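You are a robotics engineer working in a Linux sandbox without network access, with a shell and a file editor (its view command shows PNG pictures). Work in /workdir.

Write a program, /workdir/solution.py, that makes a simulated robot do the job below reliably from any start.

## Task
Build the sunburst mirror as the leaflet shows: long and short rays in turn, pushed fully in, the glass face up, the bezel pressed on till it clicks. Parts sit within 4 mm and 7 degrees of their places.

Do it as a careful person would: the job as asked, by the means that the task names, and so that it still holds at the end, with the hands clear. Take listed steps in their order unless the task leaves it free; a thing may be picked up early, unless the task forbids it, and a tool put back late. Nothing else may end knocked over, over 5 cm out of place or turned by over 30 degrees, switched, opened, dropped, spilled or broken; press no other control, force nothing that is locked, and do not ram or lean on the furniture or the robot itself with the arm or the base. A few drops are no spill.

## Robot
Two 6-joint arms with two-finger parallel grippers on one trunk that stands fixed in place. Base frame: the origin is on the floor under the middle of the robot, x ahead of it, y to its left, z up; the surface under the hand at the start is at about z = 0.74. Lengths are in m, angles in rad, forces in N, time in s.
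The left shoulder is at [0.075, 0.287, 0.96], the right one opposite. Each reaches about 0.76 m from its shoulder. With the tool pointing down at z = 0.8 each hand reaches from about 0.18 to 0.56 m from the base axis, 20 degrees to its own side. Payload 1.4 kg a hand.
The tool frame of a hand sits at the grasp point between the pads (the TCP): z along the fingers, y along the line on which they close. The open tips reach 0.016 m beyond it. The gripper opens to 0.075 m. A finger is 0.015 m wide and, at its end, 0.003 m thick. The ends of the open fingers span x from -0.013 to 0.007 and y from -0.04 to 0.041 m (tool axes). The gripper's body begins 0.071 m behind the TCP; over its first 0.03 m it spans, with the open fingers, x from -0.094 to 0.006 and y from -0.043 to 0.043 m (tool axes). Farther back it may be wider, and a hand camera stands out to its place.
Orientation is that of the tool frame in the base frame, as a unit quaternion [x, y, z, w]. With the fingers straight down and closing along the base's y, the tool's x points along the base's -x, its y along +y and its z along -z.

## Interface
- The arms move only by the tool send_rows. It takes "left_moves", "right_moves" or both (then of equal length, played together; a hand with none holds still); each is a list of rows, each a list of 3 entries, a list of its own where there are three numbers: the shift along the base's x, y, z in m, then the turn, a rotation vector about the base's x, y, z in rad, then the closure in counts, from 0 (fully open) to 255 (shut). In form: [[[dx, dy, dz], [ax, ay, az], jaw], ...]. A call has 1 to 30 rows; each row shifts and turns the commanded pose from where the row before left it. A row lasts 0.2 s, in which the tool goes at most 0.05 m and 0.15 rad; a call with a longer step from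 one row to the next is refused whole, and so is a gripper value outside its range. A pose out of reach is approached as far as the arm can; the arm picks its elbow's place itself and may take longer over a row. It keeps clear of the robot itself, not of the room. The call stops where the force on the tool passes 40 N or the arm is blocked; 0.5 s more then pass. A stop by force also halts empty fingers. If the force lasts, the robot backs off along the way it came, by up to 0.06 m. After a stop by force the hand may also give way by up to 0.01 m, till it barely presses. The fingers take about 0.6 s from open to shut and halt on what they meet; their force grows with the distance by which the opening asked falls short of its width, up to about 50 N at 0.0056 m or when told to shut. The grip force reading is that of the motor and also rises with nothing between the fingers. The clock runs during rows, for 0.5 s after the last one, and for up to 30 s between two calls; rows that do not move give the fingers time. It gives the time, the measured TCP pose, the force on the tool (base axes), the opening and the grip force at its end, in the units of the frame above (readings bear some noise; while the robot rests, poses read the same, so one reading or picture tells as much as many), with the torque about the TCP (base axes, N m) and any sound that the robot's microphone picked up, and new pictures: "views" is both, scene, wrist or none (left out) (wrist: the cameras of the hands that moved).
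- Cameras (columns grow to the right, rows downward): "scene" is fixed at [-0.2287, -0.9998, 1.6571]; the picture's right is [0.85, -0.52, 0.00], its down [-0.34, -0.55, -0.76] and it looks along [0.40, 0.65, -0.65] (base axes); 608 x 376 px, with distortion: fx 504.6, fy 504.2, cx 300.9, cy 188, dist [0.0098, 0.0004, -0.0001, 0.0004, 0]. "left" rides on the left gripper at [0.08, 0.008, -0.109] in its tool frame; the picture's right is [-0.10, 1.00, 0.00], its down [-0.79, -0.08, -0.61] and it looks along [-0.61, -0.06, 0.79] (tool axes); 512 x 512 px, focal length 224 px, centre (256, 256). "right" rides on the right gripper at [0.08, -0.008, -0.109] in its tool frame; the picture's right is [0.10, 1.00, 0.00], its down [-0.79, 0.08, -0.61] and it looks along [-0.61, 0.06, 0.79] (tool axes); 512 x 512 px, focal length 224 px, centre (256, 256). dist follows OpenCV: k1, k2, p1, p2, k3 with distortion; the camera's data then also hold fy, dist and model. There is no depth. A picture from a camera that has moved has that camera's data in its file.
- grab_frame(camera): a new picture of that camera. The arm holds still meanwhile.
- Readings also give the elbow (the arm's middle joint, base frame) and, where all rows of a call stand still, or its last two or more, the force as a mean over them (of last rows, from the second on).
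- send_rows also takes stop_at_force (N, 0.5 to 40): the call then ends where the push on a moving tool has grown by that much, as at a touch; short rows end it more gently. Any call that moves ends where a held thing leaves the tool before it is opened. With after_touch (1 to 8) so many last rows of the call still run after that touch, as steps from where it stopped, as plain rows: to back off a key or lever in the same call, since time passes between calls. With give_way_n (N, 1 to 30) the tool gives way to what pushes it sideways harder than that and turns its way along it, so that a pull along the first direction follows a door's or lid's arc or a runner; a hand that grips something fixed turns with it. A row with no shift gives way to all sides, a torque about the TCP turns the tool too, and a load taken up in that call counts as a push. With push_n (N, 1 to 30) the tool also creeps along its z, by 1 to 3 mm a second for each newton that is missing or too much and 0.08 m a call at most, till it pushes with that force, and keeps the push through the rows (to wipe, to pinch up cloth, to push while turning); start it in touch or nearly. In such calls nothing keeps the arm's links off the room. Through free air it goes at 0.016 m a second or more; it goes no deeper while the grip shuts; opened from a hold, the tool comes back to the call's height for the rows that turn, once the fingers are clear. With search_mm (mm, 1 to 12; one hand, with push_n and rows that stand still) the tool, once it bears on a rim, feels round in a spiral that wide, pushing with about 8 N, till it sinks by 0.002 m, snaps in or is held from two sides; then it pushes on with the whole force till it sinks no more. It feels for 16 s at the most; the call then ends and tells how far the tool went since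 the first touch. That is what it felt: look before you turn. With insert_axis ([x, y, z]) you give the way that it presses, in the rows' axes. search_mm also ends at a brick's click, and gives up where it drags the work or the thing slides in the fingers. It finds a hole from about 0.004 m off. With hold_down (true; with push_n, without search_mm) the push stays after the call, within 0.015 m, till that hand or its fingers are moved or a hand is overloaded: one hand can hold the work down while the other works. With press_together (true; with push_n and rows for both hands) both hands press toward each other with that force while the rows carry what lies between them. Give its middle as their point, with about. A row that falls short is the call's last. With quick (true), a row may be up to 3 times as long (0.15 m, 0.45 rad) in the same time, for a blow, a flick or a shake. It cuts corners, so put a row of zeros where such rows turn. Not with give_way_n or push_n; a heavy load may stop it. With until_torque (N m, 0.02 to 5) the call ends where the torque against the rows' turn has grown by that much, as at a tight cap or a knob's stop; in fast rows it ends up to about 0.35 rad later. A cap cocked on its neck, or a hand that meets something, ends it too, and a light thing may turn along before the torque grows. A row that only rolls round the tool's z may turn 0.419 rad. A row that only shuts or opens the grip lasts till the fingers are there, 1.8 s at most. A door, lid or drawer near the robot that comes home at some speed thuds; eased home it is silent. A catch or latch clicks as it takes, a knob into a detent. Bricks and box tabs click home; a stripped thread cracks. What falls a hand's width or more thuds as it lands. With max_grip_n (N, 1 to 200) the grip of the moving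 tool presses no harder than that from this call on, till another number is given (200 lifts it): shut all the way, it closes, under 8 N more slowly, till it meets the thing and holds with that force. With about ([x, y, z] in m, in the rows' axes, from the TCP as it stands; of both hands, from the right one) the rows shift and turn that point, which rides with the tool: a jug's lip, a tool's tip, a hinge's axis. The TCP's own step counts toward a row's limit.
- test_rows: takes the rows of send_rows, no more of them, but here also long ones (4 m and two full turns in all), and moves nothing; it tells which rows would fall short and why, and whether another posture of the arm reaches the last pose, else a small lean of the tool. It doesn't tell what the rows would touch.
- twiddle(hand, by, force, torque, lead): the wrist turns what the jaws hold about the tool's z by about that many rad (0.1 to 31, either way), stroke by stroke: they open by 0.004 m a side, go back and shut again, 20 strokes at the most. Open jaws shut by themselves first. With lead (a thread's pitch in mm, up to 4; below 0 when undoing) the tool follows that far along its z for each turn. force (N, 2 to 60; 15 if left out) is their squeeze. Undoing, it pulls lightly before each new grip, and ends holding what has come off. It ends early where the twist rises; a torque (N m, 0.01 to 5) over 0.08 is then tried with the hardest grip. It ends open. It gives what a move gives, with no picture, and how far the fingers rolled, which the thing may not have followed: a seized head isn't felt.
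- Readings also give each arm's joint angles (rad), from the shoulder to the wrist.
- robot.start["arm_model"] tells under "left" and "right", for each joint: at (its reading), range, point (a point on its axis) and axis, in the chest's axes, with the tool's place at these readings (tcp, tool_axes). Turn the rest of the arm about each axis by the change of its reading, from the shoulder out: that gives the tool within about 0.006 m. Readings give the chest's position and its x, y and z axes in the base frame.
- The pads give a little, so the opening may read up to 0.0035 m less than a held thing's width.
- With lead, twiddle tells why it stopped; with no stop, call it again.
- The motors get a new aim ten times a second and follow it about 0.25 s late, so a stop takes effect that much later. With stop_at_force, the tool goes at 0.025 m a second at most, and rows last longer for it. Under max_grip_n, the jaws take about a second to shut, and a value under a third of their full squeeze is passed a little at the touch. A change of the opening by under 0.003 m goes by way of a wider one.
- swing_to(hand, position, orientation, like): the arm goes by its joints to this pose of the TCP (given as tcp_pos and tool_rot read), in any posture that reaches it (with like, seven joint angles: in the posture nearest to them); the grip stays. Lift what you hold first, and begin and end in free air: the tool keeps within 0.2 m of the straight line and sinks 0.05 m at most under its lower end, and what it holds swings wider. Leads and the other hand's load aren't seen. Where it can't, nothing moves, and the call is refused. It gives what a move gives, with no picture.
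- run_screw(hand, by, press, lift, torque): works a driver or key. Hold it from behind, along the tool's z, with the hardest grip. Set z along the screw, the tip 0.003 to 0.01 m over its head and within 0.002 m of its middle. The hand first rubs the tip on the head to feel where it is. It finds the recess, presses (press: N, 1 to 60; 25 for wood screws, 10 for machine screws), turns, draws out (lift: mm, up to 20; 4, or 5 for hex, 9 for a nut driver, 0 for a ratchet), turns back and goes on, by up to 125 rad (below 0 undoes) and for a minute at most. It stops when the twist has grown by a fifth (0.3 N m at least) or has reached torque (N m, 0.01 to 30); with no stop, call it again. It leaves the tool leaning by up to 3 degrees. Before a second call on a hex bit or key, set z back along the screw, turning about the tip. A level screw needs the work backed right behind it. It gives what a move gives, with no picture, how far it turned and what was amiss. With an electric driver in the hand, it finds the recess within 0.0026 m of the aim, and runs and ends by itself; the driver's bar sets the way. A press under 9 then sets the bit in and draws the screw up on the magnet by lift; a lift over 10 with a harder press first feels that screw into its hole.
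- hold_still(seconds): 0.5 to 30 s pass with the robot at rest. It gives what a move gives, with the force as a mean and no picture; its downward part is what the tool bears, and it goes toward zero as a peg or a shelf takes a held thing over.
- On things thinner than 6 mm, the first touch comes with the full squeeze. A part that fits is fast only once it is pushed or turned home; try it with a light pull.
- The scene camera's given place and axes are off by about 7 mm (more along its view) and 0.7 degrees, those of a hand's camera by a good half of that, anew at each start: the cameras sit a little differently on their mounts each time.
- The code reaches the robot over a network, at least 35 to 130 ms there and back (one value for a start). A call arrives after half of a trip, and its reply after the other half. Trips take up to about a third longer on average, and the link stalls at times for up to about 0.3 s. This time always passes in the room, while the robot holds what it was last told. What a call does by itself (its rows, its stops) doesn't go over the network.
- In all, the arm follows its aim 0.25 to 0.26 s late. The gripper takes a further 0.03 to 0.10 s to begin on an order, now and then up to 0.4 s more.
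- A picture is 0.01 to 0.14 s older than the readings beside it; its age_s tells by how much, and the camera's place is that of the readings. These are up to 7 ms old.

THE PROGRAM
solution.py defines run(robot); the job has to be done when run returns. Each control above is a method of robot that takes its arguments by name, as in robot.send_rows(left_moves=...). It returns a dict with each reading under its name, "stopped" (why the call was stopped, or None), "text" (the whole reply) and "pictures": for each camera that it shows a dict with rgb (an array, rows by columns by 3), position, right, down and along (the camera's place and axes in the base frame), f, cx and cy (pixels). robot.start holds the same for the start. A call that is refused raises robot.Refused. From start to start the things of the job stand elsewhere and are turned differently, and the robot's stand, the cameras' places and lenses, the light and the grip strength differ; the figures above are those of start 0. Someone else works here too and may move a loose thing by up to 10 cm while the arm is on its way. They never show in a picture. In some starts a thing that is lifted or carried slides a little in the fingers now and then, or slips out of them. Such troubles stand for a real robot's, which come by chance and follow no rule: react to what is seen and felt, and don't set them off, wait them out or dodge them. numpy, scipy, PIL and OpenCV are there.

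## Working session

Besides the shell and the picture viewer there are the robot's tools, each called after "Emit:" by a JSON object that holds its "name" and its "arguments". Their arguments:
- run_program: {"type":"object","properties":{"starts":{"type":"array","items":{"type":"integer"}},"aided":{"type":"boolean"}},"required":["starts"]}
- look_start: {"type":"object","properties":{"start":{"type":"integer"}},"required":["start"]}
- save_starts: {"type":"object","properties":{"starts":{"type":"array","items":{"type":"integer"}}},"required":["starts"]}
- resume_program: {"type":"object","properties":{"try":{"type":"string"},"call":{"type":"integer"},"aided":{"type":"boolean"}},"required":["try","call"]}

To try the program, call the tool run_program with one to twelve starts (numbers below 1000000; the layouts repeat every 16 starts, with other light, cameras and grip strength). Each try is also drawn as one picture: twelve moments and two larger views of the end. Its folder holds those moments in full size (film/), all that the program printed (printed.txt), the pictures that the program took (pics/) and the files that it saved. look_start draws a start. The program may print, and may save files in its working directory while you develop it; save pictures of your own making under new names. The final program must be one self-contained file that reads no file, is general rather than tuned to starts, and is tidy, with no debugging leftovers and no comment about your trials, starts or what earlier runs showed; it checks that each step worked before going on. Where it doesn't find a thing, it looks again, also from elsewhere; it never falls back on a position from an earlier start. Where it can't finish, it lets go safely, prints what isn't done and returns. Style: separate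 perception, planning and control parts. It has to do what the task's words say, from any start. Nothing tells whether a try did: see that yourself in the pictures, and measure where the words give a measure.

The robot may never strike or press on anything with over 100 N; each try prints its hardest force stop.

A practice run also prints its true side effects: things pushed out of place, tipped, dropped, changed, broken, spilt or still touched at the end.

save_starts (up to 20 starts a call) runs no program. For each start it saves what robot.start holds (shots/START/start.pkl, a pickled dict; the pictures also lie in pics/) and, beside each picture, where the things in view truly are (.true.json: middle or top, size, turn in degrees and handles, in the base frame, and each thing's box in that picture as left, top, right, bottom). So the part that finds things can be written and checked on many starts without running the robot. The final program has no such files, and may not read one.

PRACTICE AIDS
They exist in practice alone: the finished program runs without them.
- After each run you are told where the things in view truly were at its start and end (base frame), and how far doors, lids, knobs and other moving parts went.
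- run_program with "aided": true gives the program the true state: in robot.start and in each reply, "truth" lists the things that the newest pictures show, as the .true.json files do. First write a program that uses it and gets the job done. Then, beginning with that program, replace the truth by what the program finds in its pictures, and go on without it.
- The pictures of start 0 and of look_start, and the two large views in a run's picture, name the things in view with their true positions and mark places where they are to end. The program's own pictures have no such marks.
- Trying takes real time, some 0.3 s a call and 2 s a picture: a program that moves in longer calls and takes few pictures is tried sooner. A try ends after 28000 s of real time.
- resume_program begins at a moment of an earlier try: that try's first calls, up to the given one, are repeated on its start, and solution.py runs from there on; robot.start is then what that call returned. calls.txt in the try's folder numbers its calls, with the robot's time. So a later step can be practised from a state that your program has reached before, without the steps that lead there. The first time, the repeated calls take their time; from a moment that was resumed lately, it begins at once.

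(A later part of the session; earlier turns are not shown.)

```bash
cd /workdir; cat src/p3_control.py; sed -n 1,270p src/p4_job.py
```

```text
# ======================================================================================
# Control
# ======================================================================================

class Friction:
    """How far each motor's aim has to lead its joint: a bias that drifts, plus the drag against
    the way it moves. A Kalman filter follows both from where the joints come to rest."""

    SCATTER = np.array([0.001, 0.003, 0.003, 0.005, 0.003, 0.003])
    DRIFT = np.diag([0.0006, 0.0001]) ** 2

    def __init__(self):
        self.terms = np.array([[0, -0.0045, -0.004, 0, 0, 0], [0.01, 0.018, 0.014, 0.0105, 0.014, 0.014]]).T
        self.doubts = np.tile(np.diag([0.004, 0.003]) ** 2, (6, 1, 1))

    def lead(self, angles, direction):
        load = np.array([0, 0.014 * np.sin(angles[1]), 0, 0, 0, 0])
        return self.terms[:, 0] + direction * (self.terms[:, 1] + load)

    def learn(self, miss, direction, telling):
        self.doubts += self.DRIFT
        for joint in np.flatnonzero(telling):
            seen = np.array([1, direction[joint]])
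            gain = self.doubts[joint] @ seen / (seen @ self.doubts[joint] @ seen + self.SCATTER[joint] ** 2)
            self.terms[joint] += gain * np.clip(miss[joint], -0.008, 0.008)
            self.doubts[joint] -= np.outer(gain, seen @ self.doubts[joint])


class Arm:
    """Drives the soft, sticky joints of one arm, and works its gripper and its camera."""

    WRIST_LAG = np.array([0, 0, 0, 0.09, 0.09, 0.09]) / ROW_SECONDS
    STIFFNESS = np.array([80.0, 80.0, 80.0, 10.0, 10.0, 10.0])
    PLAY = np.array([0.006, 0.002, 0, 0.003, 0.004, 0.004])
    LEAST_STEP, LONG_STEP, GREATEST_LEAD = 0.002, 0.015, 0.06

    def __init__(self, robot, side):
        self.robot, self.side, self.sign = robot, side, SIDES[side]
        self.chain, self.friction = Chain(robot.start, side), Friction()
        self.aim = self.angles = self.chain.zero
        self.opening, self.heard = FULL_OPENING, ""
        self.offset = np.zeros(6)  # from where the joints put the hand to where the last picture did
        self.held, self.in_hand = None, None
        picture = robot.start["pictures"][side]
        axes = Rotation.from_matrix(np.transpose([picture["right"], picture["down"], picture["along"]]))
        self.mount, self.tint = inverse(self.chain.hand) @ pose(picture["position"], axes.as_rotvec()), None
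        self._read(robot.start)

    @property
    def hand(self):
        return twisted(self.chain.forward(self.angles), self.offset)

    def _read(self, reply):
        self.reply = reply
        motors = np.array(reply[self.side + "_joint angles"])[Chain.JOINTS]
        self.angles = np.clip(self.angles, motors - self.PLAY / 2, motors + self.PLAY / 2)
        self.width = reply[self.side + "_grip_width"]
        self.heard += str(reply.get("heard", ""))
        if self.held:
            self.held.pose = self.hand @ self.in_hand

    def _tool(self, angles):
        return self.chain.nominal(angles)[0] @ inverse(HAND_IN_TOOL)

    def _send(self, aims, **options):
        """Sends the motors through these aims, one row each unless a step is too long."""
        jaw = float(np.clip(255 * (1 - self.opening / FULL_OPENING), 0, 255))
        rows = []
        for aim in np.clip(aims, self.chain.low + 0.04, self.chain.high - 0.04):
            step = twist_between(self._tool(self.aim), self._tool(aim))
            count = int(max(length(step[:3]) / 0.049, length(step[3:]) / 0.148)) + 1
            rows += [[(step[:3] / count).tolist(), (step[3:] / count).tolist(), jaw]] * count
            self.aim = aim
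        for first in range(0, len(rows), 30):
            reply = self.robot.send_rows(**{self.side + "_moves": rows[first:first + 30]}, **options)
            self._read(reply)
            if reply["stopped"] or any("out of reach" in key for key in reply):
                arrived = first + 30 >= len(rows) and np.abs(self.aim - self.angles).max() < self.GREATEST_LEAD
                self._rest_here()
                if reply["stopped"] or not arrived:
                    raise Failure(f"the {self.side} arm stopped: {reply['stopped'] or 'out of reach'}")
        return reply

    def _rest_here(self):
        """A stop leaves the aim unknown; this sets it to where the arm is."""
        self.aim = np.clip(self.angles, self.chain.low + 0.05, self.chain.high - 0.05)
        self.friction = Friction()
        tool = self._tool(self.aim)
        with suppress(self.robot.Refused):
            self._read(self.robot.swing_to(hand=self.side, position=tool[:3, 3].tolist(),
                                           orientation=Rotation.from_matrix(tool[:3, :3]).as_quat().tolist(),
                                           like=self.reply[self.side + "_joint angles"]))

    def follow(self, path, force=(0, 0, 0), free=False):
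        """Moves through joint goals, one per row, pushing with this force (N) at the fingertips.
        Only moves that end in free air teach the friction."""
        aims, direction, turned_at = [], np.zeros(6), self.angles
        for goal, coming in zip([self.angles, *path], [*path, path[-1]]):
            turned_at = np.where(direction * (coming - goal) < 0, goal, turned_at)
            direction = np.clip(direction + (coming - goal) / self.LEAST_STEP, -1, 1)
            pushing = self.chain.jacobian(goal)[:3].T @ force / self.STIFFNESS
            aims.append(goal + self.WRIST_LAG * (coming - goal) + self.friction.lead(goal, direction) + pushing)
        self.angles = turned_at
        self._send(aims + aims[-1:] * 2)
        miss = path[-1] - self.angles
        telling = ((path[-1] - turned_at) * direction > self.LONG_STEP) | (miss * np.trunc(direction) > 0.003)
        self.friction.learn(miss, direction, free & telling)

    def move(self, *hands, speed=0.16, pivot=WRIST_IN_HAND, force=(0, 0, 0), free=True, roughly=False):
        """Takes the hand along straight lines through these poses, with a short halt at each.
        Roughly, it makes do with the nearest poses in reach."""
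        path = [self.angles]
        corners = transform(self.in_hand, np.concatenate(self.held.solids)) if self.held else np.zeros((1, 3))
        for hand in hands:
            goal = twisted(hand, -self.offset)
            leg = straight_path(self.chain, path[-1], self.chain.nearest(goal) if roughly else goal, speed, pivot, corners)
            path += [*leg, leg[-1]]
        self.follow(path[1:], force, free)

    def trim(self, held, goal, tolerance):
        """Brings a frame that rides on the hand within a tolerance, in the goal's axes, of that goal.
        Returns whether that took a move."""
        weights = np.kron(np.eye(2), goal[:3, :3].T) / np.array(tolerance)[:, None]
        for moves in range(3):
            miss = weights @ twist_between(self.hand @ held, goal)
            motion = weights @ motion_of(self.chain.jacobian(self.angles), self.hand, held)
            step = trimming_step(motion, miss, Friction.SCATTER)
            if np.abs(miss).max() < 1 or not step.any():
                return moves > 0
            self.follow([self.angles + step / 2, self.angles + step], free=True)
        return True

    def feel(self, held, places):
        """Leads a point that rides on the hand through nearby places by the three joints that stick least."""
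        motion = motion_of(self.chain.jacobian(self.angles), self.hand, held)[:3] * (1, 0, 0, 0, 1, 1)
        self.follow(self.angles + (places - (self.hand @ held)[:3, 3]) @ np.linalg.pinv(motion).T)

    def set_jaws(self, opening):
        self.opening = min(opening, FULL_OPENING)
        self._send([self.aim] * 2)

    def picture(self):
        return self._send([self.aim], views="wrist")["pictures"][self.side]

    def view(self):
        picture = self.picture()
        return View(picture, self.hand, self.mount, self.tint, self.width)

    def adopt(self, hand):
        """Takes the hand to be at this pose, whatever the joints say."""
        self.offset = twist_between(self.chain.forward(self.angles), hand)
        self._read(self.reply)


class Hands:
    """What the two arms can do with the parts. One works at a time while the other rests aside."""

    def __init__(self, robot):
        self.arms = {side: Arm(robot, side) for side in SIDES}
        self.arm = self.arms["left"]
        self.scene = Scene()
        chains = {side: arm.chain for side, arm in self.arms.items()}
        self.planner = Planner(self.scene, chains, robot.start["chest position"])
        self.view = None

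    def use(self, side):
        if side != self.arm.side:
            self.rest()
            self.arm = self.arms[side]
        return self.arm

    def heard_click(self):
        return any(sound in arm.heard for arm in self.arms.values() for sound in ("snap", "click"))

    def rest(self):
        self.travel(stance(self.arm.sign, *REST))

    def rise(self):
        """Takes the hand, with what it holds, up and clear of the parts."""
        arm, hand = self.arm, self.arm.hand
        base = arm.held.pose[2, 3] if arm.held else hand[2, 3]
        lack = TABLE_Z + self.planner.hover - base
        if lack > 0.015 and not arm.held:
            arm.move(backed_off(hand, lack), speed=0.07, roughly=True)
        elif lack > 0.015:
            low, shift = raised(hand, 0.017), self.planner.way_out(arm.held) * (base < TABLE_Z + 0.015)
            way = [low, pose((*shift, 0)) @ low] if shift.any() else []
            arm.move(*way, pose((*shift, lack)) @ hand, speed=0.07, roughly=True)

    def travel(self, goal, opening=None):
        self.rise()
        self.arm.opening = self.arm.opening if opening is None else opening
        self.arm.move(*self.planner.route(self.arm.hand, goal), roughly=True)

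    def look(self, afresh=True):
        """Brings the hand, what it holds and the scene up to date, and returns the parts in view.
        After a small move it can build on the last look instead of starting afresh."""
        arm = self.arm
        if afresh:
            arm.adopt(arm.chain.forward(arm.angles))
        view = self.view = arm.view()
        seen = self.scene.observe(view, levelling(0.002, 0.006 if afresh else 0.002), arm.held)
        arm.adopt(view.hand)
        if arm.held:
            self._check_grip()
            view = view.without([self.scene.hub] if arm.held.pose[2, 3] < TABLE_Z + 0.018 else [])
            view.edges(arm.held, 3)
            if afresh or arm.held.support < 0.55:
                view.fit([arm.held], SLIPPING, reaches=(12, 6, 3, 2))
                arm.in_hand = inverse(view.hand) @ arm.held.pose
        return seen

    def find(self, part, afresh=True, plainly=True):
        """Looks and makes sure that a part is there: seen plainly, or at least not seen to be gone."""
        seen = self.look(afresh)
        if part not in (seen if plainly else self.scene.parts()):
            self.scene.doubt(part)
            raise Failure(f"the {NAMES[part.kind]} is not where it was")

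    def line_up(self, point, goal, tolerance):
        """Looks and trims until a frame on the held part is at a pose in the hub's frame."""
        for _ in range(3):
            self.find(self.scene.hub, afresh=False)
            if not self.arm.trim(self.arm.in_hand @ point, self.scene.hub.pose @ goal, tolerance):
                return

    def _check_grip(self):
        kind = self.arm.held.kind
        if not -0.003 < self.arm.width - GRIP_WIDTH[kind] < 0.006:
            raise Failure(f"the {NAMES[kind]} is not in the fingers as it should be")

    def reach(self, part, grasp, shut=False):
        """Brings the open fingers round a part, or the shut ones on to it."""
        arm, opening = self.arm, opening_for(part.kind, 0 if shut else slant_of(part.kind, grasp))
        for _ in range(3):
            expected = part.pose @ grasp
            self.travel(poised(expected), max(opening, 0.05))
            self.find(part, plainly=not shut)
            hand = part.pose @ grasp
            change = twist_between(expected, hand)
            if length(change[3:]) > 0.4 or length(change[:3]) > 0.03:
                break
            if length(change[:3]) < 0.015:
                arm.opening, near = 0.003 if shut else opening, backed_off(hand, 0.024)
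                arm.move(near, speed=0.08, roughly=True)
                arm.trim(np.eye(4), near, (0.003, 0.002, 0.006, 0.0012 / opening, 0.04, 0.04))
                return arm.move(hand, speed=0.035, free=False)
        raise Failure(f"the {NAMES[part.kind]} has moved")

    def grip(self, part):
        arm = self.arm
        arm.set_jaws(0)
        grasp = inverse(part.pose) @ arm.hand
        arm.held, arm.in_hand = part, inverse(slanted(grasp, -slant_of(part.kind, grasp)))
        part.pose, part.solids = arm.hand @ arm.in_hand, SOLIDS[part.kind]
        self._check_grip()

    def release(self, gap=0.012):
        self.arm.held = None
        self.arm.set_jaws(self.arm.width + gap)

    def take(self, part, move):
        if move.side is None:
            self.scene.doubt(part)
            raise Failure(f"no arm can grip the {NAMES[part.kind]}")
        self.use(move.side)
        self.planner.misses.append(part.pose @ move.grasp)
        self.reach(part, move.grasp)
        self.grip(part)
        self.planner.misses.pop()

    def carry_over(self, target):
        """Takes the held part to above a pose and makes sure that no loose part has got there."""
        self.travel(raised(target, TABLE_Z + HOVER - target[2, 3]) @ inverse(self.arm.in_hand))
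        self.look()
        if self.planner.is_taken(self.arm.held, target):
            raise Failure(f"the place for the {NAMES[self.arm.held.kind]} is taken")

    def set_down(self, target):
        arm, part = self.arm, self.arm.held
        hand = target @ inverse(arm.in_hand)
        arm.move(raised(hand, np.clip(arm.hand[2, 3] - hand[2, 3], 0.004, 0.024)), speed=0.08, roughly=True)
        arm.move(raised(hand, -0.002), speed=0.025, free=False, roughly=True)
        self.release()
        part.pose = Part.lying(part.kind, part.xy, part.yaw).pose

    def drag(self, ray, move):
        """Draws a ray along the table with the fingertips."""
        arm, shift = self.use(move.side), move.target @ inverse(ray.pose)
        self.planner.misses.append(ray.pose @ move.grasp)
        self.reach(ray, move.grasp, shut=True)
        pressing = raised(arm.hand, -0.002)
        arm.move(pressing, shift @ pressing, speed=0.04, force=(0, 0, -3), free=False, roughly=True)
        ray.pose = pose((*(arm.hand - pressing)[:2, 3], 0)) @ ray.pose
        self.rise()
        arm.set_jaws(FULL_OPENING)
        self.find(ray)
        self.planner.misses.pop()

    def park(self, part):
        """Moves a part out of the work area. A ray that is hard to grip where it lies is only dragged nearer."""
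        move = self.planner.parking_move(part)
        dragging = self.planner.dragging_move(part) if part.kind in BLADE and move.cost > 4 else move
        if dragging.cost < move.cost:
            return self.drag(part, dragging)
        self.take(part, move)
        self.scene.detach(part)
        self.carry_over(move.target)
        self.set_down(move.target)

    def slide_hub(self, turn, favoured):
        """Slides the hub by its collar to the work spot, turning it on the way."""
        hub = self.scene.hub
        target = level_pose(self.planner.spot, 0, hub.yaw + turn)
        self.take(hub, self.planner.move(hub, {side: ([target], [side != favoured]) for side in SIDES}))
        if self.planner.in_the_way():
            raise Failure("a part has got in the hub's way")
        arm, self.arm.held = self.arm, None
        height = arm.hand[2, 3] - TABLE_Z
        end = target @ inverse(arm.in_hand)
        arm.move(raised(end, TABLE_Z + height - end[2, 3]), speed=0.07, pivot=np.zeros(3), force=(0, 0, 1), free=False)
        reached = arm.hand @ arm.in_hand
        self.scene.place_hub(level_pose(reached[:2, 3], 0, yaw_of(reached)))
        self.release()
        self.rise()
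        self.find(hub)

    def lay_aside(self, rolls):
        """Sets the held part down on a free place, rolled about its x as far as the arm can, by one of these angles."""
        arm, part = self.arm, self.arm.held
        targets, costs = self.planner.parking(part)
        hands = np.concatenate([targets @ pose((0, 0, 0.01 * abs(roll)), (roll, 0, 0)) for roll in rolls]) @ inverse(arm.in_hand)
        costs = np.concatenate([costs - 30 * abs(roll) for roll in rolls])
        hand = self.planner.best_pose(hands, OPENING[part.kind], [part], [arm.side], costs)[1]
        self.travel(raised(hand, HOVER))
        self.set_down(hand @ arm.in_hand)

    def let_go(self):
        """Leaves whatever the hand holds on a safe place and draws the hand back.
        A ray that is held on edge is tipped over as it is set down."""
        arm, part = self.arm, self.arm.held
        if part in self.scene.loose and arm.width > 0.006:
            in_socket = part.kind in BLADE and length(part.pose[:2, 3] - self.scene.hub.xy) < HUB_RADIUS + TENON + 0.004
            if part.kind in BLADE and arm.width < RAY_THICKNESS + 0.001 and not in_socket:
                self.lay_aside((0.85, -0.85, 0))
            elif part.pose[2, 3] > TABLE_Z + 0.018:
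                self.lay_aside((0,))
            else:
                self.set_down(Part.lying(part.kind, part.xy + 0.028 * in_socket * heading(part.yaw), part.yaw).pose)
        elif part or arm.opening == 0:
            self.scene.doubt(part)
            self.release()
        self.rise()


# ======================================================================================
# The job
# ======================================================================================

class Builder:
    """The steps of the leaflet."""

    ATTEMPTS = 7
    HOME, NEARLY_HOME = 0.0012, 0.003
    FEELING_HEIGHTS = [(-0.0009, -0.0015), (-0.0009, 0.0002), (-0.002, 0.001)]

    def __init__(self, robot):
        self.hands = Hands(robot)
        self.scene, self.planner = self.hands.scene, self.hands.planner
        self.start_pictures = robot.start["pictures"]
        self.given_up = 0  # how many parts the last search left unfound
        self.clicked = self.checked = False

    def build(self):
        self.survey()
        self.persist(self.study_hub)
        self.fit_rays()
        self.persist(self.fit_mirror)
        self.persist(self.fit_bezel)
        self.home_rays((0.002, 0.0025, 0.003))

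    def persist(self, step, *arguments):
        """Repeats a step, after freeing the hand and a fresh look, until it works."""
        for attempt in range(self.ATTEMPTS):
            try:
                if attempt:
                    self.recover()
                return step(*arguments)
            except Failure:
                if attempt == self.ATTEMPTS - 1:
                    raise

    def recover(self):
        hands = self.hands
        hands.let_go()
        with suppress(Failure):
            hands.travel(backed_off(hands.arm.hand, max(TABLE_Z + 0.11 - hands.arm.hand[2, 3], 0)), FULL_OPENING)
        hands.look()
        if self.scene.missing() > self.given_up:
            self.look_around()

    def survey(self):
        """Looks over the table with both hands, and learns their errors from the same pictures."""
        shots = []
        for arm in self.hands.arms.values():
            arm.move(stance(arm.sign, *REST))
        for arm in self.hands.arms.values():
            pictures, postures = [], []
            for place in SURVEY:
                arm.move(stance(arm.sign, *place))
                pictures.append(arm.picture())
                postures.append(arm.angles)
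            arm.tint = table_tint(pictures)
            arm.mount = find_mount(pictures, arm.mount, arm.tint)
            for picture, angles in zip(pictures + [self.start_pictures[arm.side]], postures + [arm.chain.zero]):
                view = View(picture, arm.chain.forward(angles), arm.mount, arm.tint, FULL_OPENING)
                shots.append((arm.chain, angles, view, level_roughly(view)))
        calibrate(shots)
        distances = {part: length(part.centre - view.camera[:3, 3]) for *_, view, found in shots for part in found}
        for part in sorted(distances, key=distances.get):
            self.scene.note(part, close=False)
        for *_, view, found in shots:
```

```bash
cd /workdir; sed -n 271,560p src/p4_job.py; cat dev/dragtest.py dev/shove.py dev/mk.py
```

```text
            self.scene.space.add(view, found)
        self.planner.choose_spot()

    def look_around(self):
        """Looks from one place after another until no part is missing."""
        hands = self.hands
        sides = sorted(SIDES, key=lambda side: side != hands.arm.side)
        for side, place in [*product(sides, SEARCH), *product(sides[::-1], SURVEY)]:
            hands.travel(stance(hands.use(side).sign, *place), FULL_OPENING)
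            seen = hands.look()
            self.scene.space.add(hands.view, seen)
            if not self.scene.missing():
                break
        self.given_up = self.scene.missing()

    def search(self, kind):
        """Looks around if parts have gone missing. Returns those of this kind that are not yet fitted."""
        def wanted():
            return [part for part in self.scene.parts() if part.kind == kind and part not in self.scene.fitted.values()]

        self.given_up = min(self.given_up, self.scene.missing())
        if self.scene.missing() > self.given_up or not wanted():
            self.look_around()
        if not wanted():
            raise Failure(f"no {NAMES[kind]} can be found")
        return wanted()

    def study_hub(self):
        """Finds the sockets from the side and learns the grain, by which they are known from above."""
        hands, hub = self.hands, self.search("hub")[0]
        last = None
        for aside, height, lean in ((0.155, 0.14, 0.68), (0.135, 0.155, 0.55), (0.18, 0.14, 0.7), (0.16, 0.17, 0.5)):
            views = [viewpoint(hub.xy, azimuth, aside, height, lean, hands.arm.mount) for azimuth in np.arange(-1.6, 1.7, 0.2)]
            side, hand = self.planner.best_pose(views, FULL_OPENING)
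            hands.use(side)
            hands.travel(hand, FULL_OPENING)
            hands.find(hub)
            turn, plainness = socket_turn(hands.view, hub)
            if plainness > 0.04:
                if last is not None and abs(turn) < 0.02:
                    self.scene.place_hub(hub.pose @ pose(turn=(0, 0, turn / 2)))
                    self.scene.grain.learn(hands.view, hub)
                    return
                turn += SOCKET_STEP * round((self.scene.grain.axis(hands.view, hub) - turn) / SOCKET_STEP)
                self.scene.place_hub(hub.pose @ pose(turn=(0, 0, turn)))
                last = turn
        raise Failure("the sockets of the hub cannot be made out")

    def clear_work_area(self):
        for _ in range(2 * SOCKETS):
            if not self.planner.in_the_way():
                return
            self.persist(self.park_one)

    def park_one(self):
        for part in self.planner.in_the_way()[:1]:
            self.hands.park(part)

    def fit_rays(self):
        """Fills the empty sockets, the long rays first."""
        for _ in range(3):
            for kind in sorted(ray_kind(number) for number in range(SOCKETS) if number not in self.scene.fitted):
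                self.persist(self.fit_ray, kind)
            self.home_rays((0.0015, 0.0023, 0.003))
            if len(self.scene.rays()) == SOCKETS:
                return
        raise Failure("the rays do not stay in")

    def fit_ray(self, kind):
        hands, scene, planner = self.hands, self.scene, self.planner
        self.search(kind)
        self.clear_work_area()
        ray = planner.next_ray(self.search(kind), hands.arm.side)
        side = self.feeding_side(ray)
        number = self.present_socket(kind, side)
        hands.take(ray, planner.move(ray, {side: ([lane(scene.socket(number))], [0])}))
        hands.carry_over(lane(scene.socket(number)))
        for heights in self.FEELING_HEIGHTS:
            self.lay_in_lane(ray, number)
            self.grip_level(ray)
            if any(self.enter_socket(ray, number, height) for height in heights) and self.push_home(ray, number):
                hands.release()
                return scene.attach(ray, number)
        self.lay_in_lane(ray, number)
        raise Failure("a ray does not find its socket")

    def feeding_side(self, ray):
        """The arm that is to feed a ray. One that is awkward to take straight to a lane is first laid nearer."""
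        move = self.planner.feeding_move(ray, self.hands.arm.side)
        if move.cost > 1.5 and move.cost >= 1 + self.planner.parking_move(ray).cost:
            self.hands.park(ray)
            move = self.planner.feeding_move(ray, self.hands.arm.side)
        return move.side or self.hands.arm.side

    def present_socket(self, kind, side):
        """Turns an empty socket to an arm's lane and returns its number."""
        for _ in range(5):
            number, turn = self.planner.next_socket(kind, side)
            if abs(turn) < np.radians(9) and length(self.scene.hub.xy - self.planner.spot) < 0.014:
                return number
            self.hands.slide_hub(np.clip(turn, -1.7, 1.7), side)
        raise Failure("the hub does not follow the hand")

    def check_lane(self, ray, number):
        miss = twist_between(ray.pose, lane(self.scene.socket(number)))
        if length(miss[:2]) > 0.025 or abs(miss[5]) > 0.25:
            raise Failure("the hub has moved")

    def lay_in_lane(self, ray, number):
        self.check_lane(ray, number)
        self.hands.set_down(lane(self.scene.socket(number)))

    def grip_level(self, ray):
        """Takes a ray anew as it lies in the lane, so that the table gives its height and level."""
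        hands, arm = self.hands, self.hands.arm
        miss = twist_between(arm.hand, ray.pose @ RAY_GRIP)
        if length(miss[:3]) > 0.005 or length(miss[3:]) > 0.06:
            hands.reach(ray, RAY_GRIP)
        hands.grip(ray)
        hands.find(self.scene.hub)
        ray.pose = Part.lying(ray.kind, ray.xy, ray.yaw).pose
        hands.view.fit([ray])
        arm.in_hand = inverse(arm.hand) @ ray.pose

    def enter_socket(self, ray, number, height):
        """Lifts the held ray and feels up the hub's side with its tenon. Returns whether that slips in."""
        hands, scene, arm = self.hands, self.scene, self.hands.arm
        self.check_lane(ray, number)
        end, start = pose((-TENON, 0, 0)), socket_in_hub(number) @ pose((0.004, 0, height), (0, -0.01, 0))
        arm.move(scene.hub.pose @ start @ inverse(arm.in_hand @ end), speed=0.03)
        hands.line_up(end, start, (0.0035, 0.001, 0.0008, 0.04, 0.025, 0.025))
        socket = scene.socket(number)
        for path in feeling_paths(height):
            arm.feel(arm.in_hand @ end, transform(socket, path))
            hands.find(scene.hub, afresh=False)
            if scene.gap(ray, number) < TENON - 0.0035:
                return True
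        return False

    def push_in(self, number, height=0.0):
        """Pushes the held ray in until its shoulder shoves the hub along."""
        arm = self.hands.arm
        arm.move(self.scene.socket(number) @ pose((-0.005, 0, height)) @ inverse(arm.in_hand), speed=0.025, free=False)

    def push_home(self, ray, number):
        """Pushes until the held ray is seen to be home. Returns whether it got there."""
        for height in (0, -0.0008, 0.0008):
            self.push_in(number, height)
            self.hands.find(self.scene.hub, afresh=False)
            if not self.HOME < self.scene.gap(ray, number) < 0.012:
                break
        return self.scene.gap(ray, number) < self.NEARLY_HOME

    def home_rays(self, allowed_gaps):
        """Pushes in again the rays that have worked loose, round by round, until none is seen to stand off."""
        self.checked = False
        for allowed in allowed_gaps:
            self.persist(self.offer_rays)
            standing_off = [number for number, gap in self.persist(self.inspect_rays).items() if gap > allowed]
            if not standing_off:
                self.checked = True
                return
            for number in sorted(standing_off, key=lambda number: -self.hands.arm.sign * self.scene.socket(number)[1, 3]):
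                with suppress(Failure):
                    self.reseat_ray(number)
                self.hands.let_go()

    def offer_rays(self):
        """While its collar is free, turns the hub so that no ray points straight at the robot, where neither hand could grip it."""
        turn = wrap(SOCKET_STEP / 2 - self.scene.hub.yaw, SOCKET_STEP)
        if "mirror" not in self.scene.fitted and (abs(turn) > np.radians(6) or length(self.scene.hub.xy - self.planner.spot) > 0.025):
            self.clear_work_area()
            self.hands.slide_hub(turn, self.hands.arm.side)

    def inspect_rays(self):
        """Measures from above how far each ray stands off its socket."""
        hands, scene = self.hands, self.scene
        gaps = {number: [] for number in scene.rays()}
        first, second = sorted(SIDES, key=lambda side: side != hands.arm.side)
        stations = []
        for side in (first, first, second, second, second, first):
            points = [scene.fitted[number].point for number in scene.rays() if len(gaps[number]) < 2]
            if not points:
                break
            stations.append(self.planner.overlook(side, hands.use(side).mount, points, stations))
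            hands.travel(stations[-1], FULL_OPENING)
            hands.find(scene.hub)
            for number, gap in scene.measure_rays(hands.view).items():
                gaps[number].append(gap)
        return {number: np.median(gaps[number] or [np.inf]) for number in scene.rays()}

    def reseat_ray(self, number):
        ray, hands = self.scene.fitted[number], self.hands
        offers = {side: ([self.scene.socket(number)], [0.3 * (side != hands.arm.side)]) for side in SIDES}
        hands.take(ray, self.planner.move(ray, offers))
        self.push_in(number)
        hands.release()
        self.scene.attach(ray, number)

    def stack(self, kind, heights):
        """Fetches a round part and lowers it on to the middle of the hub, lining it up at these heights."""
        hands, scene = self.hands, self.scene
        part = self.search(kind)[-1]
        seats = [level_pose(scene.hub.xy, HUB_TOP, part.yaw + turn) for turn in np.arange(-3, 3, 0.5)]
        move = self.planner.move(part, dict.fromkeys(SIDES, (seats, np.zeros(len(seats)))))
        hands.take(part, move)
        hands.carry_over(move.target)
        arm, tolerance = hands.arm, (0.0007, 0.0007, 0.0012, 0.025, 0.025, 0.06)
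        seat = pose((0, 0, HUB_TOP), (0, 0, yaw_of(move.target) - scene.hub.yaw))
        arm.move(scene.hub.pose @ raised(seat, heights[0] + 0.002) @ inverse(arm.in_hand), speed=0.04)
        for height in heights:
            hands.line_up(np.eye(4), raised(seat, height), tolerance)
        arm.trim(arm.in_hand, scene.hub.pose @ raised(seat, 0.001), tolerance)
        hands.release(0.006)
        scene.attach(part, kind)

    def fit_mirror(self):
        if "mirror" not in self.scene.fitted:
            self.stack("mirror", [0.006])
        self.settle_mirror()

    def settle_mirror(self):
        """Jogs the mirror between loose fingers, two ways, so that it drops from the collar's rim into it."""
        hands, hub, mirror = self.hands, self.scene.hub, self.scene.fitted["mirror"]
        arm = hands.arm
        azimuth = np.arctan2(*(hub.xy - arm.chain.shoulder)[::-1])
        for turn in (-0.8, 0.8):
            hands.reach(mirror, pose((0, 0, 0.006), (0, 0, azimuth + turn - mirror.yaw)))
            arm.set_jaws(2 * MIRROR_RADIUS + 0.003)
            middle = level_pose(hub.xy, HUB_TOP + 0.006, azimuth + turn)
            arm.move(*[middle @ pose((0, aside, 0)) for aside in (0.006, -0.006, 0)], speed=0.02, free=False)
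            arm.set_jaws(FULL_OPENING)

    def fit_bezel(self):
        """Puts the bezel on and presses it. If it does not click, it comes off again and the mirror is settled anew."""
        if "bezel" not in self.scene.fitted:
            for arm in self.hands.arms.values():
                arm.heard = ""
            self.stack("bezel", [0.018, 0.008])
        self.clicked = any(self.press_bezel(turn) for turn in (-0.7, 0.8))
        if not self.clicked:
            self.hands.park(self.scene.fitted["bezel"])
            self.settle_mirror()
            raise Failure("the bezel does not click")

    def press_bezel(self, turn):
        """Presses on two sides of the bezel, harder and harder. Returns whether it has clicked."""
        hands, hub, arm = self.hands, self.scene.hub, self.hands.arm
        yaw = np.arctan2(*(hub.xy - arm.chain.shoulder)[::-1]) + turn * arm.sign
        hands.travel(level_pose(hub.xy, self.planner.hover, yaw), 0.066)
        hands.find(hub)
        top = level_pose(hub.xy, HUB_TOP + BEZEL_TOP, yaw)
        arm.move(raised(top, 0.012), top, speed=0.04, free=False)
        for force in (8, 15, 22, 29):
            arm.follow([arm.angles], force=(0, 0, -force))
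            if hands.heard_click():
                break
        arm.move(raised(arm.hand, 0.04), speed=0.05, roughly=True)
        return hands.heard_click()

    def undone(self):
        rays = SOCKETS - len(self.scene.rays())
        steps = {f"fitting {rays} of the rays": rays, "checking that the rays are fully in": not self.checked,
                 "laying the mirror in": "mirror" not in self.scene.fitted, "pressing the bezel on": not self.clicked}
        return [step for step, open_ in steps.items() if open_]


def run(robot):
    builder = Builder(robot)
    try:
        builder.build()
    except (Failure, robot.Refused) as failure:
        print(f"Stopped: {failure}.")
    for step in (builder.hands.let_go, builder.hands.rest):
        with suppress(Failure, robot.Refused):
            step()
    print("Not done: " + "; ".join(builder.undone()) + "." if builder.undone() else "The sunburst mirror is built.")
def _dt():
    def fit2(self):
        hands=self.hands; self.recover()
        follow=Arm.follow
        def f2(arm,path,force=(0,0,0),free=False):
            for piece in ([path[:3],path[3:5],path[5:]] if force[2] else [path]):
                follow(arm,piece,force,free); txt=[k for k in arm.reply if not k.startswith(('left_','right_'))]; arm.picture()
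                t=min([t for t in _D.truth if t['name']=='long gold ray' and abs(t['centre'][1])<.1],key=lambda t:t['centre'][0])
                _log('STEP goal',_show(twisted(arm.chain.forward(piece[-1]),arm.offset)),'hand',_show(arm.hand),'nom',_show(arm.chain.nominal(arm.angles)[0]),'ray',t['centre'],t['yaw'],t['tilt'],arm.reply[arm.side+'_contact_force'])
        hands.use('right'); Arm.follow=f2
        hands.park(min(self.scene.loose,key=lambda p:p.xy[0])); raise RuntimeError('call limit')
    Builder.fit_rays=fit2
_dt()
def _shove():
    fit=Builder.fit_rays
    def fit2(self):
        hands=self.hands
        for k in range(3):
            ray=sorted([p for p in self.scene.loose if p.kind in BLADE and abs(np.sin(p.yaw))>.8],key=lambda p:p.xy[0])[0]
            if ray.xy[0]>.3 or self.scene.space.back>.55: break
            side='left' if ray.xy[1]>0 else 'right'
            hand=pose(transform(ray.pose,(.35*BLADE[ray.kind],0,.006)))@pose(turn=(0,.5,0))@pose((-.006,0,0))
            ch=hands.arms[side].chain; bias=(hand-ch.nominal(ch.solve(hand)[0])[0])[0,3]
            with suppress(Failure): hands.drag(ray,Move(side,inverse(ray.pose)@hand,pose((.166+bias-ray.xy[0],0,0))@ray.pose,0))
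            t=_true(ray); _log('SHOVED',t and (t['centre'],t['yaw']))
            self.recover()
            def out():
                r=min(self.scene.loose,key=lambda p:p.xy[0])
                if r.xy[0]<.25: hands.park(r)
            self.persist(out); self.persist(out)
        fit(self)
    Builder.fit_rays=fit2
_shove()
"""python3 dev/mk.py [limit] [run call] -> solution.py with logging"""
import sys,glob,pickle,zlib,base64
s=''.join(open(f).read() for f in sorted(glob.glob('/workdir/src/p*.py')))+open('/workdir/dev/wrap.py').read()
if sys.argv[1:]: s+='_LIMIT=%s\n'%sys.argv[1]
if sys.argv[2:]:
    snaps,big=pickle.load(open('/workdir/runs/%s/snaps.pkl'%sys.argv[2],'rb'))
    n=int(sys.argv[3]);b=[x for x in snaps if x[1]==n and x[0]!='look'][0][2]
    s+='_RESUME=%r\n'%base64.b85encode(zlib.compress(pickle.dumps((n,b,big))))
open('/workdir/solution.py','w').write(s);compile(s,'s','exec')
```

```bash
cd /workdir; sed -n 1,380p src/p1_perception.py
```

```text
# ======================================================================================
# Perception
# ======================================================================================

def _tapered(*sections):
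    """A convex solid along x, from sections (x, half width, half height)."""
    return np.array([(x, a * y, b * z) for x, y, z in sections for a in (1, -1) for b in (1, -1)])


def _turned(*rings):
    """A convex solid about z, from rings (radius, z)."""
    return np.array([(*radius * heading(angle), z) for radius, z in rings for angle in np.arange(90) * np.pi / 45])


def _blade(kind):
    side, top = RAY_WIDTH / 2, RAY_THICKNESS / 2 - 0.0002
    return _tapered((0.0004, side, top), (0.55 * BLADE[kind], side, top), (BLADE[kind], 0.0012, top))


def finger_solids(opening):
    return [np.array([(x, sign * (opening / 2 + 0.0003 + y), z) for z, near, far, thickness in pair
                      for x in (near, far) for y in (0, thickness)])
            for sign in (1, -1) for pair in (FINGER[:2], FINGER[1:])]


TENON_SOLID = _tapered((0.0004, 0.005, 0.004), (0.002 - TENON, 0.005, 0.004), (-TENON, 0.003, 0.002))
SOLIDS = {
    "long": [_blade("long"), TENON_SOLID],
    "short": [_blade("short"), TENON_SOLID],
    "hub": [_turned((HUB_RADIUS, 0), (HUB_RADIUS, HUB_TOP))],
    "mirror": [_turned((MIRROR_RADIUS, 0), (MIRROR_RADIUS, MIRROR_TOP))],
    "bezel": [_turned((BEZEL_RADIUS, 0), (BEZEL_RADIUS, 0.021), (BEZEL_BORE, BEZEL_TOP))],
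}
ON_EDGE = {kind: [transform(pose((0, 0, (RAY_WIDTH - RAY_THICKNESS) / 2), (np.pi / 2, 0, 0)), solid) for solid in SOLIDS[kind]]
           for kind in BLADE}

# How far a fit may move a pose: shift along and turn about x, y and z.
FIXED = np.zeros(6)
SLIDING = np.array([0.1, 0.1, 0, 0, 0, 0.5])
SLIPPING = np.array([0.005, 0.002, 0.0005, 0.005, 0.02, 0.03])
BLUR_SPREAD = 0.3  # px by which a camera may show the thin rays fatter or leaner


@dataclass(eq=False)
class Part:
    kind: str
    pose: np.ndarray
    solids: list = None
    shown: float = 0.0  # share of its outline that was in plain view in the last fit
    support: float = 0.0  # share of that which lay on an edge of its colour

    def __post_init__(self):
        self.solids = self.solids or SOLIDS[self.kind]

    @classmethod
    def lying(cls, kind, middle, yaw=0.0):
        if kind in BLADE:
            return cls(kind, level_pose(middle - heading(yaw) * (BLADE[kind] - TENON) / 2, RAY_THICKNESS / 2, yaw))
        return cls(kind, level_pose(middle, 0, yaw))

    @property
    def centre(self):
        return transform(self.pose, ((BLADE[self.kind] - TENON) / 2 if self.kind in BLADE else 0, 0, 0))

    @property
    def xy(self):
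        return self.centre[:2]

    @property
    def yaw(self):
        return yaw_of(self.pose)

    @property
    def point(self):
        return transform(self.pose, (BLADE[self.kind], 0, 0))

    @property
    def propped(self):
        """Whether it lies on something else, and not flat on the table."""
        return self.centre[2] > Part.lying(self.kind, self.xy).centre[2] + 0.001

    def sits(self, support):
        """Whether the last fit had this support. Less will do for glass in full view, which may look much like the table."""
        return self.support > support * (0.7 if self.kind == "mirror" and self.shown > 0.9 else 1)

    def coincides(self, other):
        return self.kind == other.kind and length(self.xy - other.xy) < 0.022

    def footprint(self, poses=None):
        """Discs (x, y, height of the top, radius) that cover the part, here or at other poses."""
        poses = self.pose if poses is None else poses
        if self.kind in BLADE:
            spine = np.linspace(0.005 - TENON, BLADE[self.kind] - 0.005, 10)
            tops, radius = np.array([(x, 0, RAY_THICKNESS / 2) for x in spine]), RAY_WIDTH / 2
        else:
            radius, _, top = self.solids[0].max(axis=0)
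            tops = np.array([(0, 0, top)])
        discs = transform(poses, tops)
        return np.concatenate([discs, np.full(discs.shape[:-1] + (1,), radius)], axis=-1)


def sample(image, pixels):
    """Interpolated values of a picture at pixel positions."""
    grid = np.atleast_3d(pixels).astype(np.float32) if pixels.ndim == 3 else pixels[None].astype(np.float32)
    values = cv2.remap(image, grid, None, cv2.INTER_LINEAR, borderMode=cv2.BORDER_CONSTANT)
    return values if pixels.ndim == 3 else values[0]


def table_tint(pictures):
    """The colour of the table, which fills most of the bright half of these pictures."""
    pixels = np.concatenate([picture["rgb"][:230:3, ::3].reshape(-1, 3) for picture in pictures]) + 4.0
    bright = pixels[pixels[:, 1] > np.median(pixels[:, 1])]
    return np.median(bright / bright[:, 1:2], axis=0).astype(np.float32)


class View:
    """One picture of a hand's camera, sorted by colour. `mount` is the camera's pose in the hand."""

    def __init__(self, picture, hand, mount, tint, opening):
        self.camera, self.mount, self.focal = hand @ mount, mount, picture["f"]
        self.middle = np.array([picture["cx"], picture["cy"]]) - 0.5
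        self.rgb = (picture["rgb"].astype(np.float32) + 4) / tint
        self.open = np.zeros(self.rgb.shape[:2], np.float32)
        self.open[3:322, 3:-3] = 1
        self.open[self.silhouette(Part("fingers", hand, finger_solids(opening)), 3)] = 0
        self._sort_colours()

    def _sort_colours(self):
        smooth = cv2.GaussianBlur(self.rgb, (0, 0), 0.7)
        red, blue = np.log(smooth[..., 0] / smooth[..., 1]), np.log(smooth[..., 2] / smooth[..., 1])
        plain = (np.abs(red) < 0.06) & (np.abs(blue) < 0.07)
        exposure, brightest = np.percentile(smooth[..., 1][plain & (self.open > 0)], (75, 96))
        self.rgb /= exposure
        self.light = smooth[..., 1] / exposure
        glare = (self.light > min(1.05 * brightest / exposure, 1.22)) | ((self.light > 0.8) & (blue - red > 0.2))
        blaze = self.light > min(1.1 * brightest / exposure, 1.35)
        gold, teal = (ndimage.binary_dilation(ndimage.binary_dilation(paint, iterations=8, mask=glare), iterations=90, mask=blaze)
                      for paint in ((blue < -0.22) & (red + blue < -0.18), (red < -0.24) & (blue < 0.4)))
        gold, teal = gold | (blaze & ~teal), teal | (blaze & ~gold)
        sheen = (red > 0.015) & (red + 0.6 * blue > 0.09) & (self.light > 0.33)
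        grey = (red > -0.24) & (red < 0.15) & (blue < 0.6)
        self.masks = {
            "table": plain & (self.light > 0.4), "long": gold, "bezel": gold, "short": teal,
            "hub": ((red > 0.08) | sheen) & (self.light < 0.78) & ~gold,
            "mirror": ((blue - red > 0.09) | ((self.light < 0.3) & (red < 0.04)) | (self.light > 1.22)) & grey & ~gold,
            "fingers": self.rgb.mean(axis=2) < 0.45,
        }

    @property
    def hand(self):
        return self.camera @ inverse(self.mount)

    def project(self, points):
        local = (points - self.camera[:3, 3]) @ self.camera[:3, :3]
        return local[..., :2] / np.maximum(local[..., 2:], 0.01) * self.focal + self.middle

    def ground(self, pixels, height):
        """Where the lines of sight through these pixels are at a height above the table."""
        lines = np.c_[(pixels - self.middle) / self.focal, np.ones(len(pixels))] @ self.camera[:3, :3].T
        drop = TABLE_Z + height - self.camera[2, 3]
        return self.camera[:2, 3] + lines[:, :2] * drop / np.minimum(lines[:, 2:], -0.01)

    def silhouette(self, part, margin=0):
        image = np.zeros(self.open.shape, np.uint8)
        for solid in part.solids:
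            hull = cv2.convexHull(np.rint(self.project(transform(part.pose, solid))).astype(np.int32))
            cv2.fillConvexPoly(image, hull, 1)
            cv2.polylines(image, [hull], True, 1, 2 * margin + 1)
        return image > 0

    def outline(self, part):
        """Points along the part's outline, with the outward direction in the picture at each."""
        points, normals, hulls = [], [], []
        for solid in part.solids:
            corners = transform(part.pose, solid)
            corners = corners[cv2.convexHull(self.project(corners).astype(np.float32), returnPoints=False)[:, 0]]
            pixels = self.project(corners)
            sides = np.roll(pixels, -1, axis=0) - pixels
            outward = sides[:, ::-1] * (1, -1) / (length(sides)[:, None] + 1e-9)
            travelled = np.r_[0, np.cumsum(np.minimum(length(sides), 300))]
            places = np.interp(np.arange(0, travelled[-1], 2.0), travelled, np.arange(len(travelled)))
            index, share = places.astype(int), places[:, None] % 1
            points.append(corners[index] * (1 - share) + np.roll(corners, -1, axis=0)[index] * share)
            normals.append(outward[index])
            hulls.append((outward, np.sum(outward * pixels, axis=1)))
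        points, normals = np.concatenate(points), np.concatenate(normals)
        beyond = self.project(points) + 1.5 * normals
        free = np.all([(beyond @ outward.T - offsets).max(axis=1) > 0 for outward, offsets in hulls], axis=0)
        return points[free], normals[free]

    def edges(self, part, reach):
        """Outline points that have an edge of the part's colour within reach (px), their outward
        directions and the distances to those edges. Also rates how well the part sits."""
        points, normals = self.outline(part)
        part.shown = part.support = 0.0
        if not len(points):
            return points, normals, np.zeros(0)
        steps = np.arange(-reach - 4, reach + 4.1, 0.5)
        lines = self.project(points)[:, None] + normals[:, None] * steps[:, None]
        inside = sample(self.masks[part.kind].astype(np.float32), lines)
        fall = ndimage.correlate1d(inside, np.r_[np.ones(5), 0, -np.ones(5)] / 5, axis=1)
        best = np.argmax((fall - 0.2 * np.abs(steps) / reach)[:, 8:-8], axis=1)[:, None] + 8
        change = length(np.gradient(sample(self.rgb, lines), axis=1)) ** 2
        near = best + np.arange(-3, 4)
        weights = np.take_along_axis(change, near, 1) + 1e-9
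        offsets = np.sum(weights * steps[near], axis=1) / weights.sum(axis=1)
        clear = sample(self.open, lines) > 0.5
        shown = clear[:, len(steps) // 2]
        found = np.take_along_axis((fall > 0.65) & clear, best, 1)[:, 0] & shown
        part.shown = shown.mean()
        part.support = np.sum(found / (1 + (offsets / 1.5) ** 4)) / max(shown.sum(), 10)
        return points[found], normals[found], offsets[found]

    def fit(self, parts, spread=SLIDING, camera_spread=FIXED, reaches=(6, 3, 2)):
        """Moves the parts (in their own axes) and the camera (in base axes), within their
        spreads, until the outlines lie on the edges in the picture."""
        camera, starts = self.camera, [part.pose for part in parts]
        spreads = [spread * (1, 1, 1, 1, 1, part.kind in BLADE) for part in parts]
        scales = np.concatenate([camera_spread, *spreads, [BLUR_SPREAD]])
        total = np.zeros(len(scales))
        for reach in reaches:
            rows, offsets = [np.zeros((0, len(scales)))], [np.zeros(0)]
            for number, part in enumerate(parts, 1):
                points, normals, offset = self.edges(part, reach)
                slope = np.stack([np.sum((self.project(points + 1e-5 * axis) - self.project(points)) * normals, axis=1)
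                                  for axis in np.eye(3)], axis=1) / 1e-5
                row = np.zeros((len(points), len(scales)))
                row[:, :6] = -np.c_[slope, np.cross(points - self.camera[:3, 3], slope)]
                axes, lever = part.pose[:3, :3], points - part.pose[:3, 3]
                row[:, 6 * number:6 * number + 6] = np.c_[slope @ axes, np.cross(lever, slope) @ axes]
                row[:, -1] = part.kind in BLADE
                rows.append(row * scales)
                offsets.append(offset)
            rows, offsets = np.concatenate(rows), np.concatenate(offsets)
            step = np.zeros(len(scales))
            for tolerance in reach * np.array([1, 0.5, 0.25, 0.25]):
                weighted = rows.T / (1 + ((offsets - rows @ step) / tolerance) ** 2)
                step = np.linalg.solve(weighted @ rows + np.eye(len(scales)), weighted @ offsets - total)
            total += step
            twists = (total * scales)[:-1].reshape(-1, 6)
            self.camera = twisted(camera, twists[0])
            for part, start, twist in zip(parts, starts, twists[1:]):
                part.pose = start @ pose(twist[:3], twist[3:])
        for part in parts:
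            self.edges(part, 3)

    def on_table(self, part):
        """The share of the part's surroundings that shows bare table."""
        points, normals = self.outline(part)
        around = self.project(points) + 4 * normals
        shown = sample(self.open, around)
        return np.sum(shown * sample(self.masks["table"].astype(np.float32), around)) / max(shown.sum(), 1)

    def without(self, parts):
        """The same view with these parts blanked out."""
        view = copy(self)
        for part in parts:
            view.open = view.open * ~self.silhouette(part, 2)
        return view

    def lacks(self, part):
        """Whether the picture shows the whole place of a part, and nothing of its colour there."""
        place = self.silhouette(part, 6)
        return place.any() and self.open[place].min() > 0 and self.masks[part.kind][place].mean() < 0.03

    def bare(self, parts):
        """The one stretch of the picture that shows nothing but the table and these parts."""
        calm = self.masks["table"] & (ndimage.gaussian_gradient_magnitude(np.log(self.light), 0.8) < 0.025)
        for part in parts:
            calm |= self.silhouette(part, 6)
        patches, _ = ndimage.label(ndimage.binary_opening(calm & (self.open > 0), iterations=2))
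        largest = patches == np.argmax(np.bincount(patches.ravel(), minlength=2)[1:]) + 1
        return cv2.morphologyEx(largest.astype(np.float32), cv2.MORPH_CLOSE, np.ones((13, 13))) * self.open


def _blobs(view, kind):
    """The rim pixels of each patch of a part's colour."""
    mask = (view.masks[kind] & (view.open > 0)).astype(np.uint8)
    mask = cv2.morphologyEx(mask, cv2.MORPH_OPEN, np.ones((3, 3) if kind in BLADE else (5, 5)))
    contours, _ = cv2.findContours(mask, cv2.RETR_EXTERNAL, cv2.CHAIN_APPROX_NONE)
    return [contour[:, 0].astype(float) for contour in contours if len(contour) > 30]


def _ray_guesses(view, kind, rim):
    points = view.ground(rim, RAY_THICKNESS / 2)
    axes = np.linalg.eigh(np.cov(points.T))[1][:, ::-1]
    spans = points @ axes
    middle, size = axes @ (spans.max(axis=0) + spans.min(axis=0)) / 2, np.ptp(spans, axis=0)
    if not 0.7 < size[0] / (BLADE[kind] + TENON) < 1.6 or size[1] > 0.055:
        return []
    yaw = np.arctan2(axes[1, 0], axes[0, 0])
    return [Part(kind, Part.lying(kind, middle, yaw + turn).pose, shapes[kind])
            for turn in (0, np.pi) for shapes in (SOLIDS, ON_EDGE)]


def _disc_guesses(view, kind, rim):
    radius, height = SOLIDS[kind][0][:, 0].max(), SOLIDS[kind][0][:, 2].mean()
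    rim = rim[sample(cv2.erode(view.open, np.ones((5, 5))), rim) > 0.5]
    points = view.ground(rim, height)
    if len(points) < 30 or not 1.4 < np.ptp(points, axis=0).max() / radius < 3.4:
        return []
    middle = points.mean(axis=0)
    for _ in range(30):
        spokes = points - middle
        misses = length(spokes) - radius
        middle = middle + np.average(spokes * (misses / length(spokes))[:, None], 0, 1 / (1 + (misses / 0.01) ** 2))
    return [Part.lying(kind, middle)]


def _well_rounded(view, disc):
    """Whether enough of a disc's rim shows to tell where it is."""
    spokes = view.edges(disc, 3)[0][:, :2] - disc.xy
    spokes /= length(spokes)[:, None]
    return len(spokes) > 20 and np.linalg.eigvalsh(spokes.T @ spokes)[0] > 0.09 * len(spokes)


def find_parts(view, least_support=0.75, kinds=tuple(SOLIDS)):
    """The parts that lie on the table in plain view, near enough to be measured."""
    found, eye = [], view.camera[:3, 3]
    for kind in kinds:
        for rim in _blobs(view, kind):
            guesses = (_ray_guesses if kind in BLADE else _disc_guesses)(view, kind, rim)
            if not guesses or length(guesses[0].centre - eye) > np.clip(2.4 * (eye[2] - TABLE_Z), 0.26, 0.52):
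                continue
            height = guesses[0].centre[2] - TABLE_Z
            for guess in guesses:
                view.fit([guess], SLIDING + (0, 0, 0.002, 0, 0, 0), reaches=(8, 4, 2) if kind in BLADE else (16, 8, 4, 2))
            part = max(guesses, key=lambda guess: guess.support + 0.2 * (guess.solids is SOLIDS[kind]))
            if part.sits(least_support) and part.shown > (0.9 if kind in BLADE else 0.5) and view.on_table(part) > 0.45:
                part.pose = Part.lying(kind, view.ground(view.project(part.centre[None]), height)[0], part.yaw).pose
                found.append(part)
    return found


def _fullest_place(view, kind, space):
    """The place over the table, and the yaw, at which a part would cover the most of its colour; and how much."""
    window, grid = (np.stack(np.mgrid[-size:size + 1, -size:size + 1], axis=-1) * 0.002 for size in (27, 120))
    grid = np.dstack([grid + view.camera[:2, 3], np.full(grid.shape[:2], TABLE_Z + 0.018)])
    paint = sample(np.where(view.masks[kind], view.open, -view.open), view.project(grid))
    paint[space.clearance(grid[..., :2]) < 0] = -1
    places = []
    for yaw in np.arange(24 if kind in BLADE else 1) * np.pi / 24:
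        discs = Part.lying(kind, np.zeros(2), yaw).footprint()
        spokes = length(window[..., None, :] - discs[:, :2]).min(axis=-1)
        stencil = (spokes < discs[0, 3]) & (spokes >= BEZEL_BORE * (kind == "bezel"))
        cover = cv2.filter2D(paint, -1, stencil / stencil.sum())
        places.append((grid.reshape(-1, 3)[cover.argmax()], yaw, cover.max()))
    return max(places, key=lambda place: place[2])


def find_tangled(view, kind, space):
    """A part that touches or lies on others, in a view in which those of its own colour are blanked out."""
    place, yaw, cover = _fullest_place(view, kind, space)
    guesses = []
    for turn, lift in product((0, np.pi) if kind in BLADE else [0], (0, 0.008, 0.02) if cover > 0.3 else []):
        height = Part.lying(kind, place[:2]).centre[2] + lift - TABLE_Z
        guess = Part(kind, raised(Part.lying(kind, view.ground(view.project(place[None]), height)[0], yaw + turn).pose, lift))
        freedom = np.array([0, 0, 0.004, 0.08, 0.04 if kind in BLADE else 0.08, 0]) * (lift > 0)
        view.fit([guess], SLIDING + freedom, reaches=(16, 10, 6, 3, 2))
        if guess.shown > 0.4 and guess.support > 0.6 and guess.pose[2, 2] > 0.6 and -0.004 < guess.pose[2, 3] - TABLE_Z < 0.05:
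            guesses.append(guess)
    found = sorted(guesses, key=lambda guess: 0.1 * guess.propped - guess.support)[:1]
    for part in found:
        if not part.propped:
            part.pose = Part.lying(kind, part.xy, part.yaw).pose
        elif kind in BLADE:
            part.pose = part.pose @ pose(turn=(-np.arctan2(part.pose[2, 1], part.pose[2, 2]), 0, 0))
    return found


def levelling(height, tilt):
    """The spread for a camera whose height and tilt are to be found from what lies on the table."""
    return np.array([0, 0, height, tilt, tilt, 0])


def level_roughly(view):
    """Levels the view of an arm whose errors are not yet known, and returns the parts in it."""
    view.fit(find_parts(view, 0.4), SLIDING, levelling(0.02, 0.06), (8, 6, 4, 2))
```

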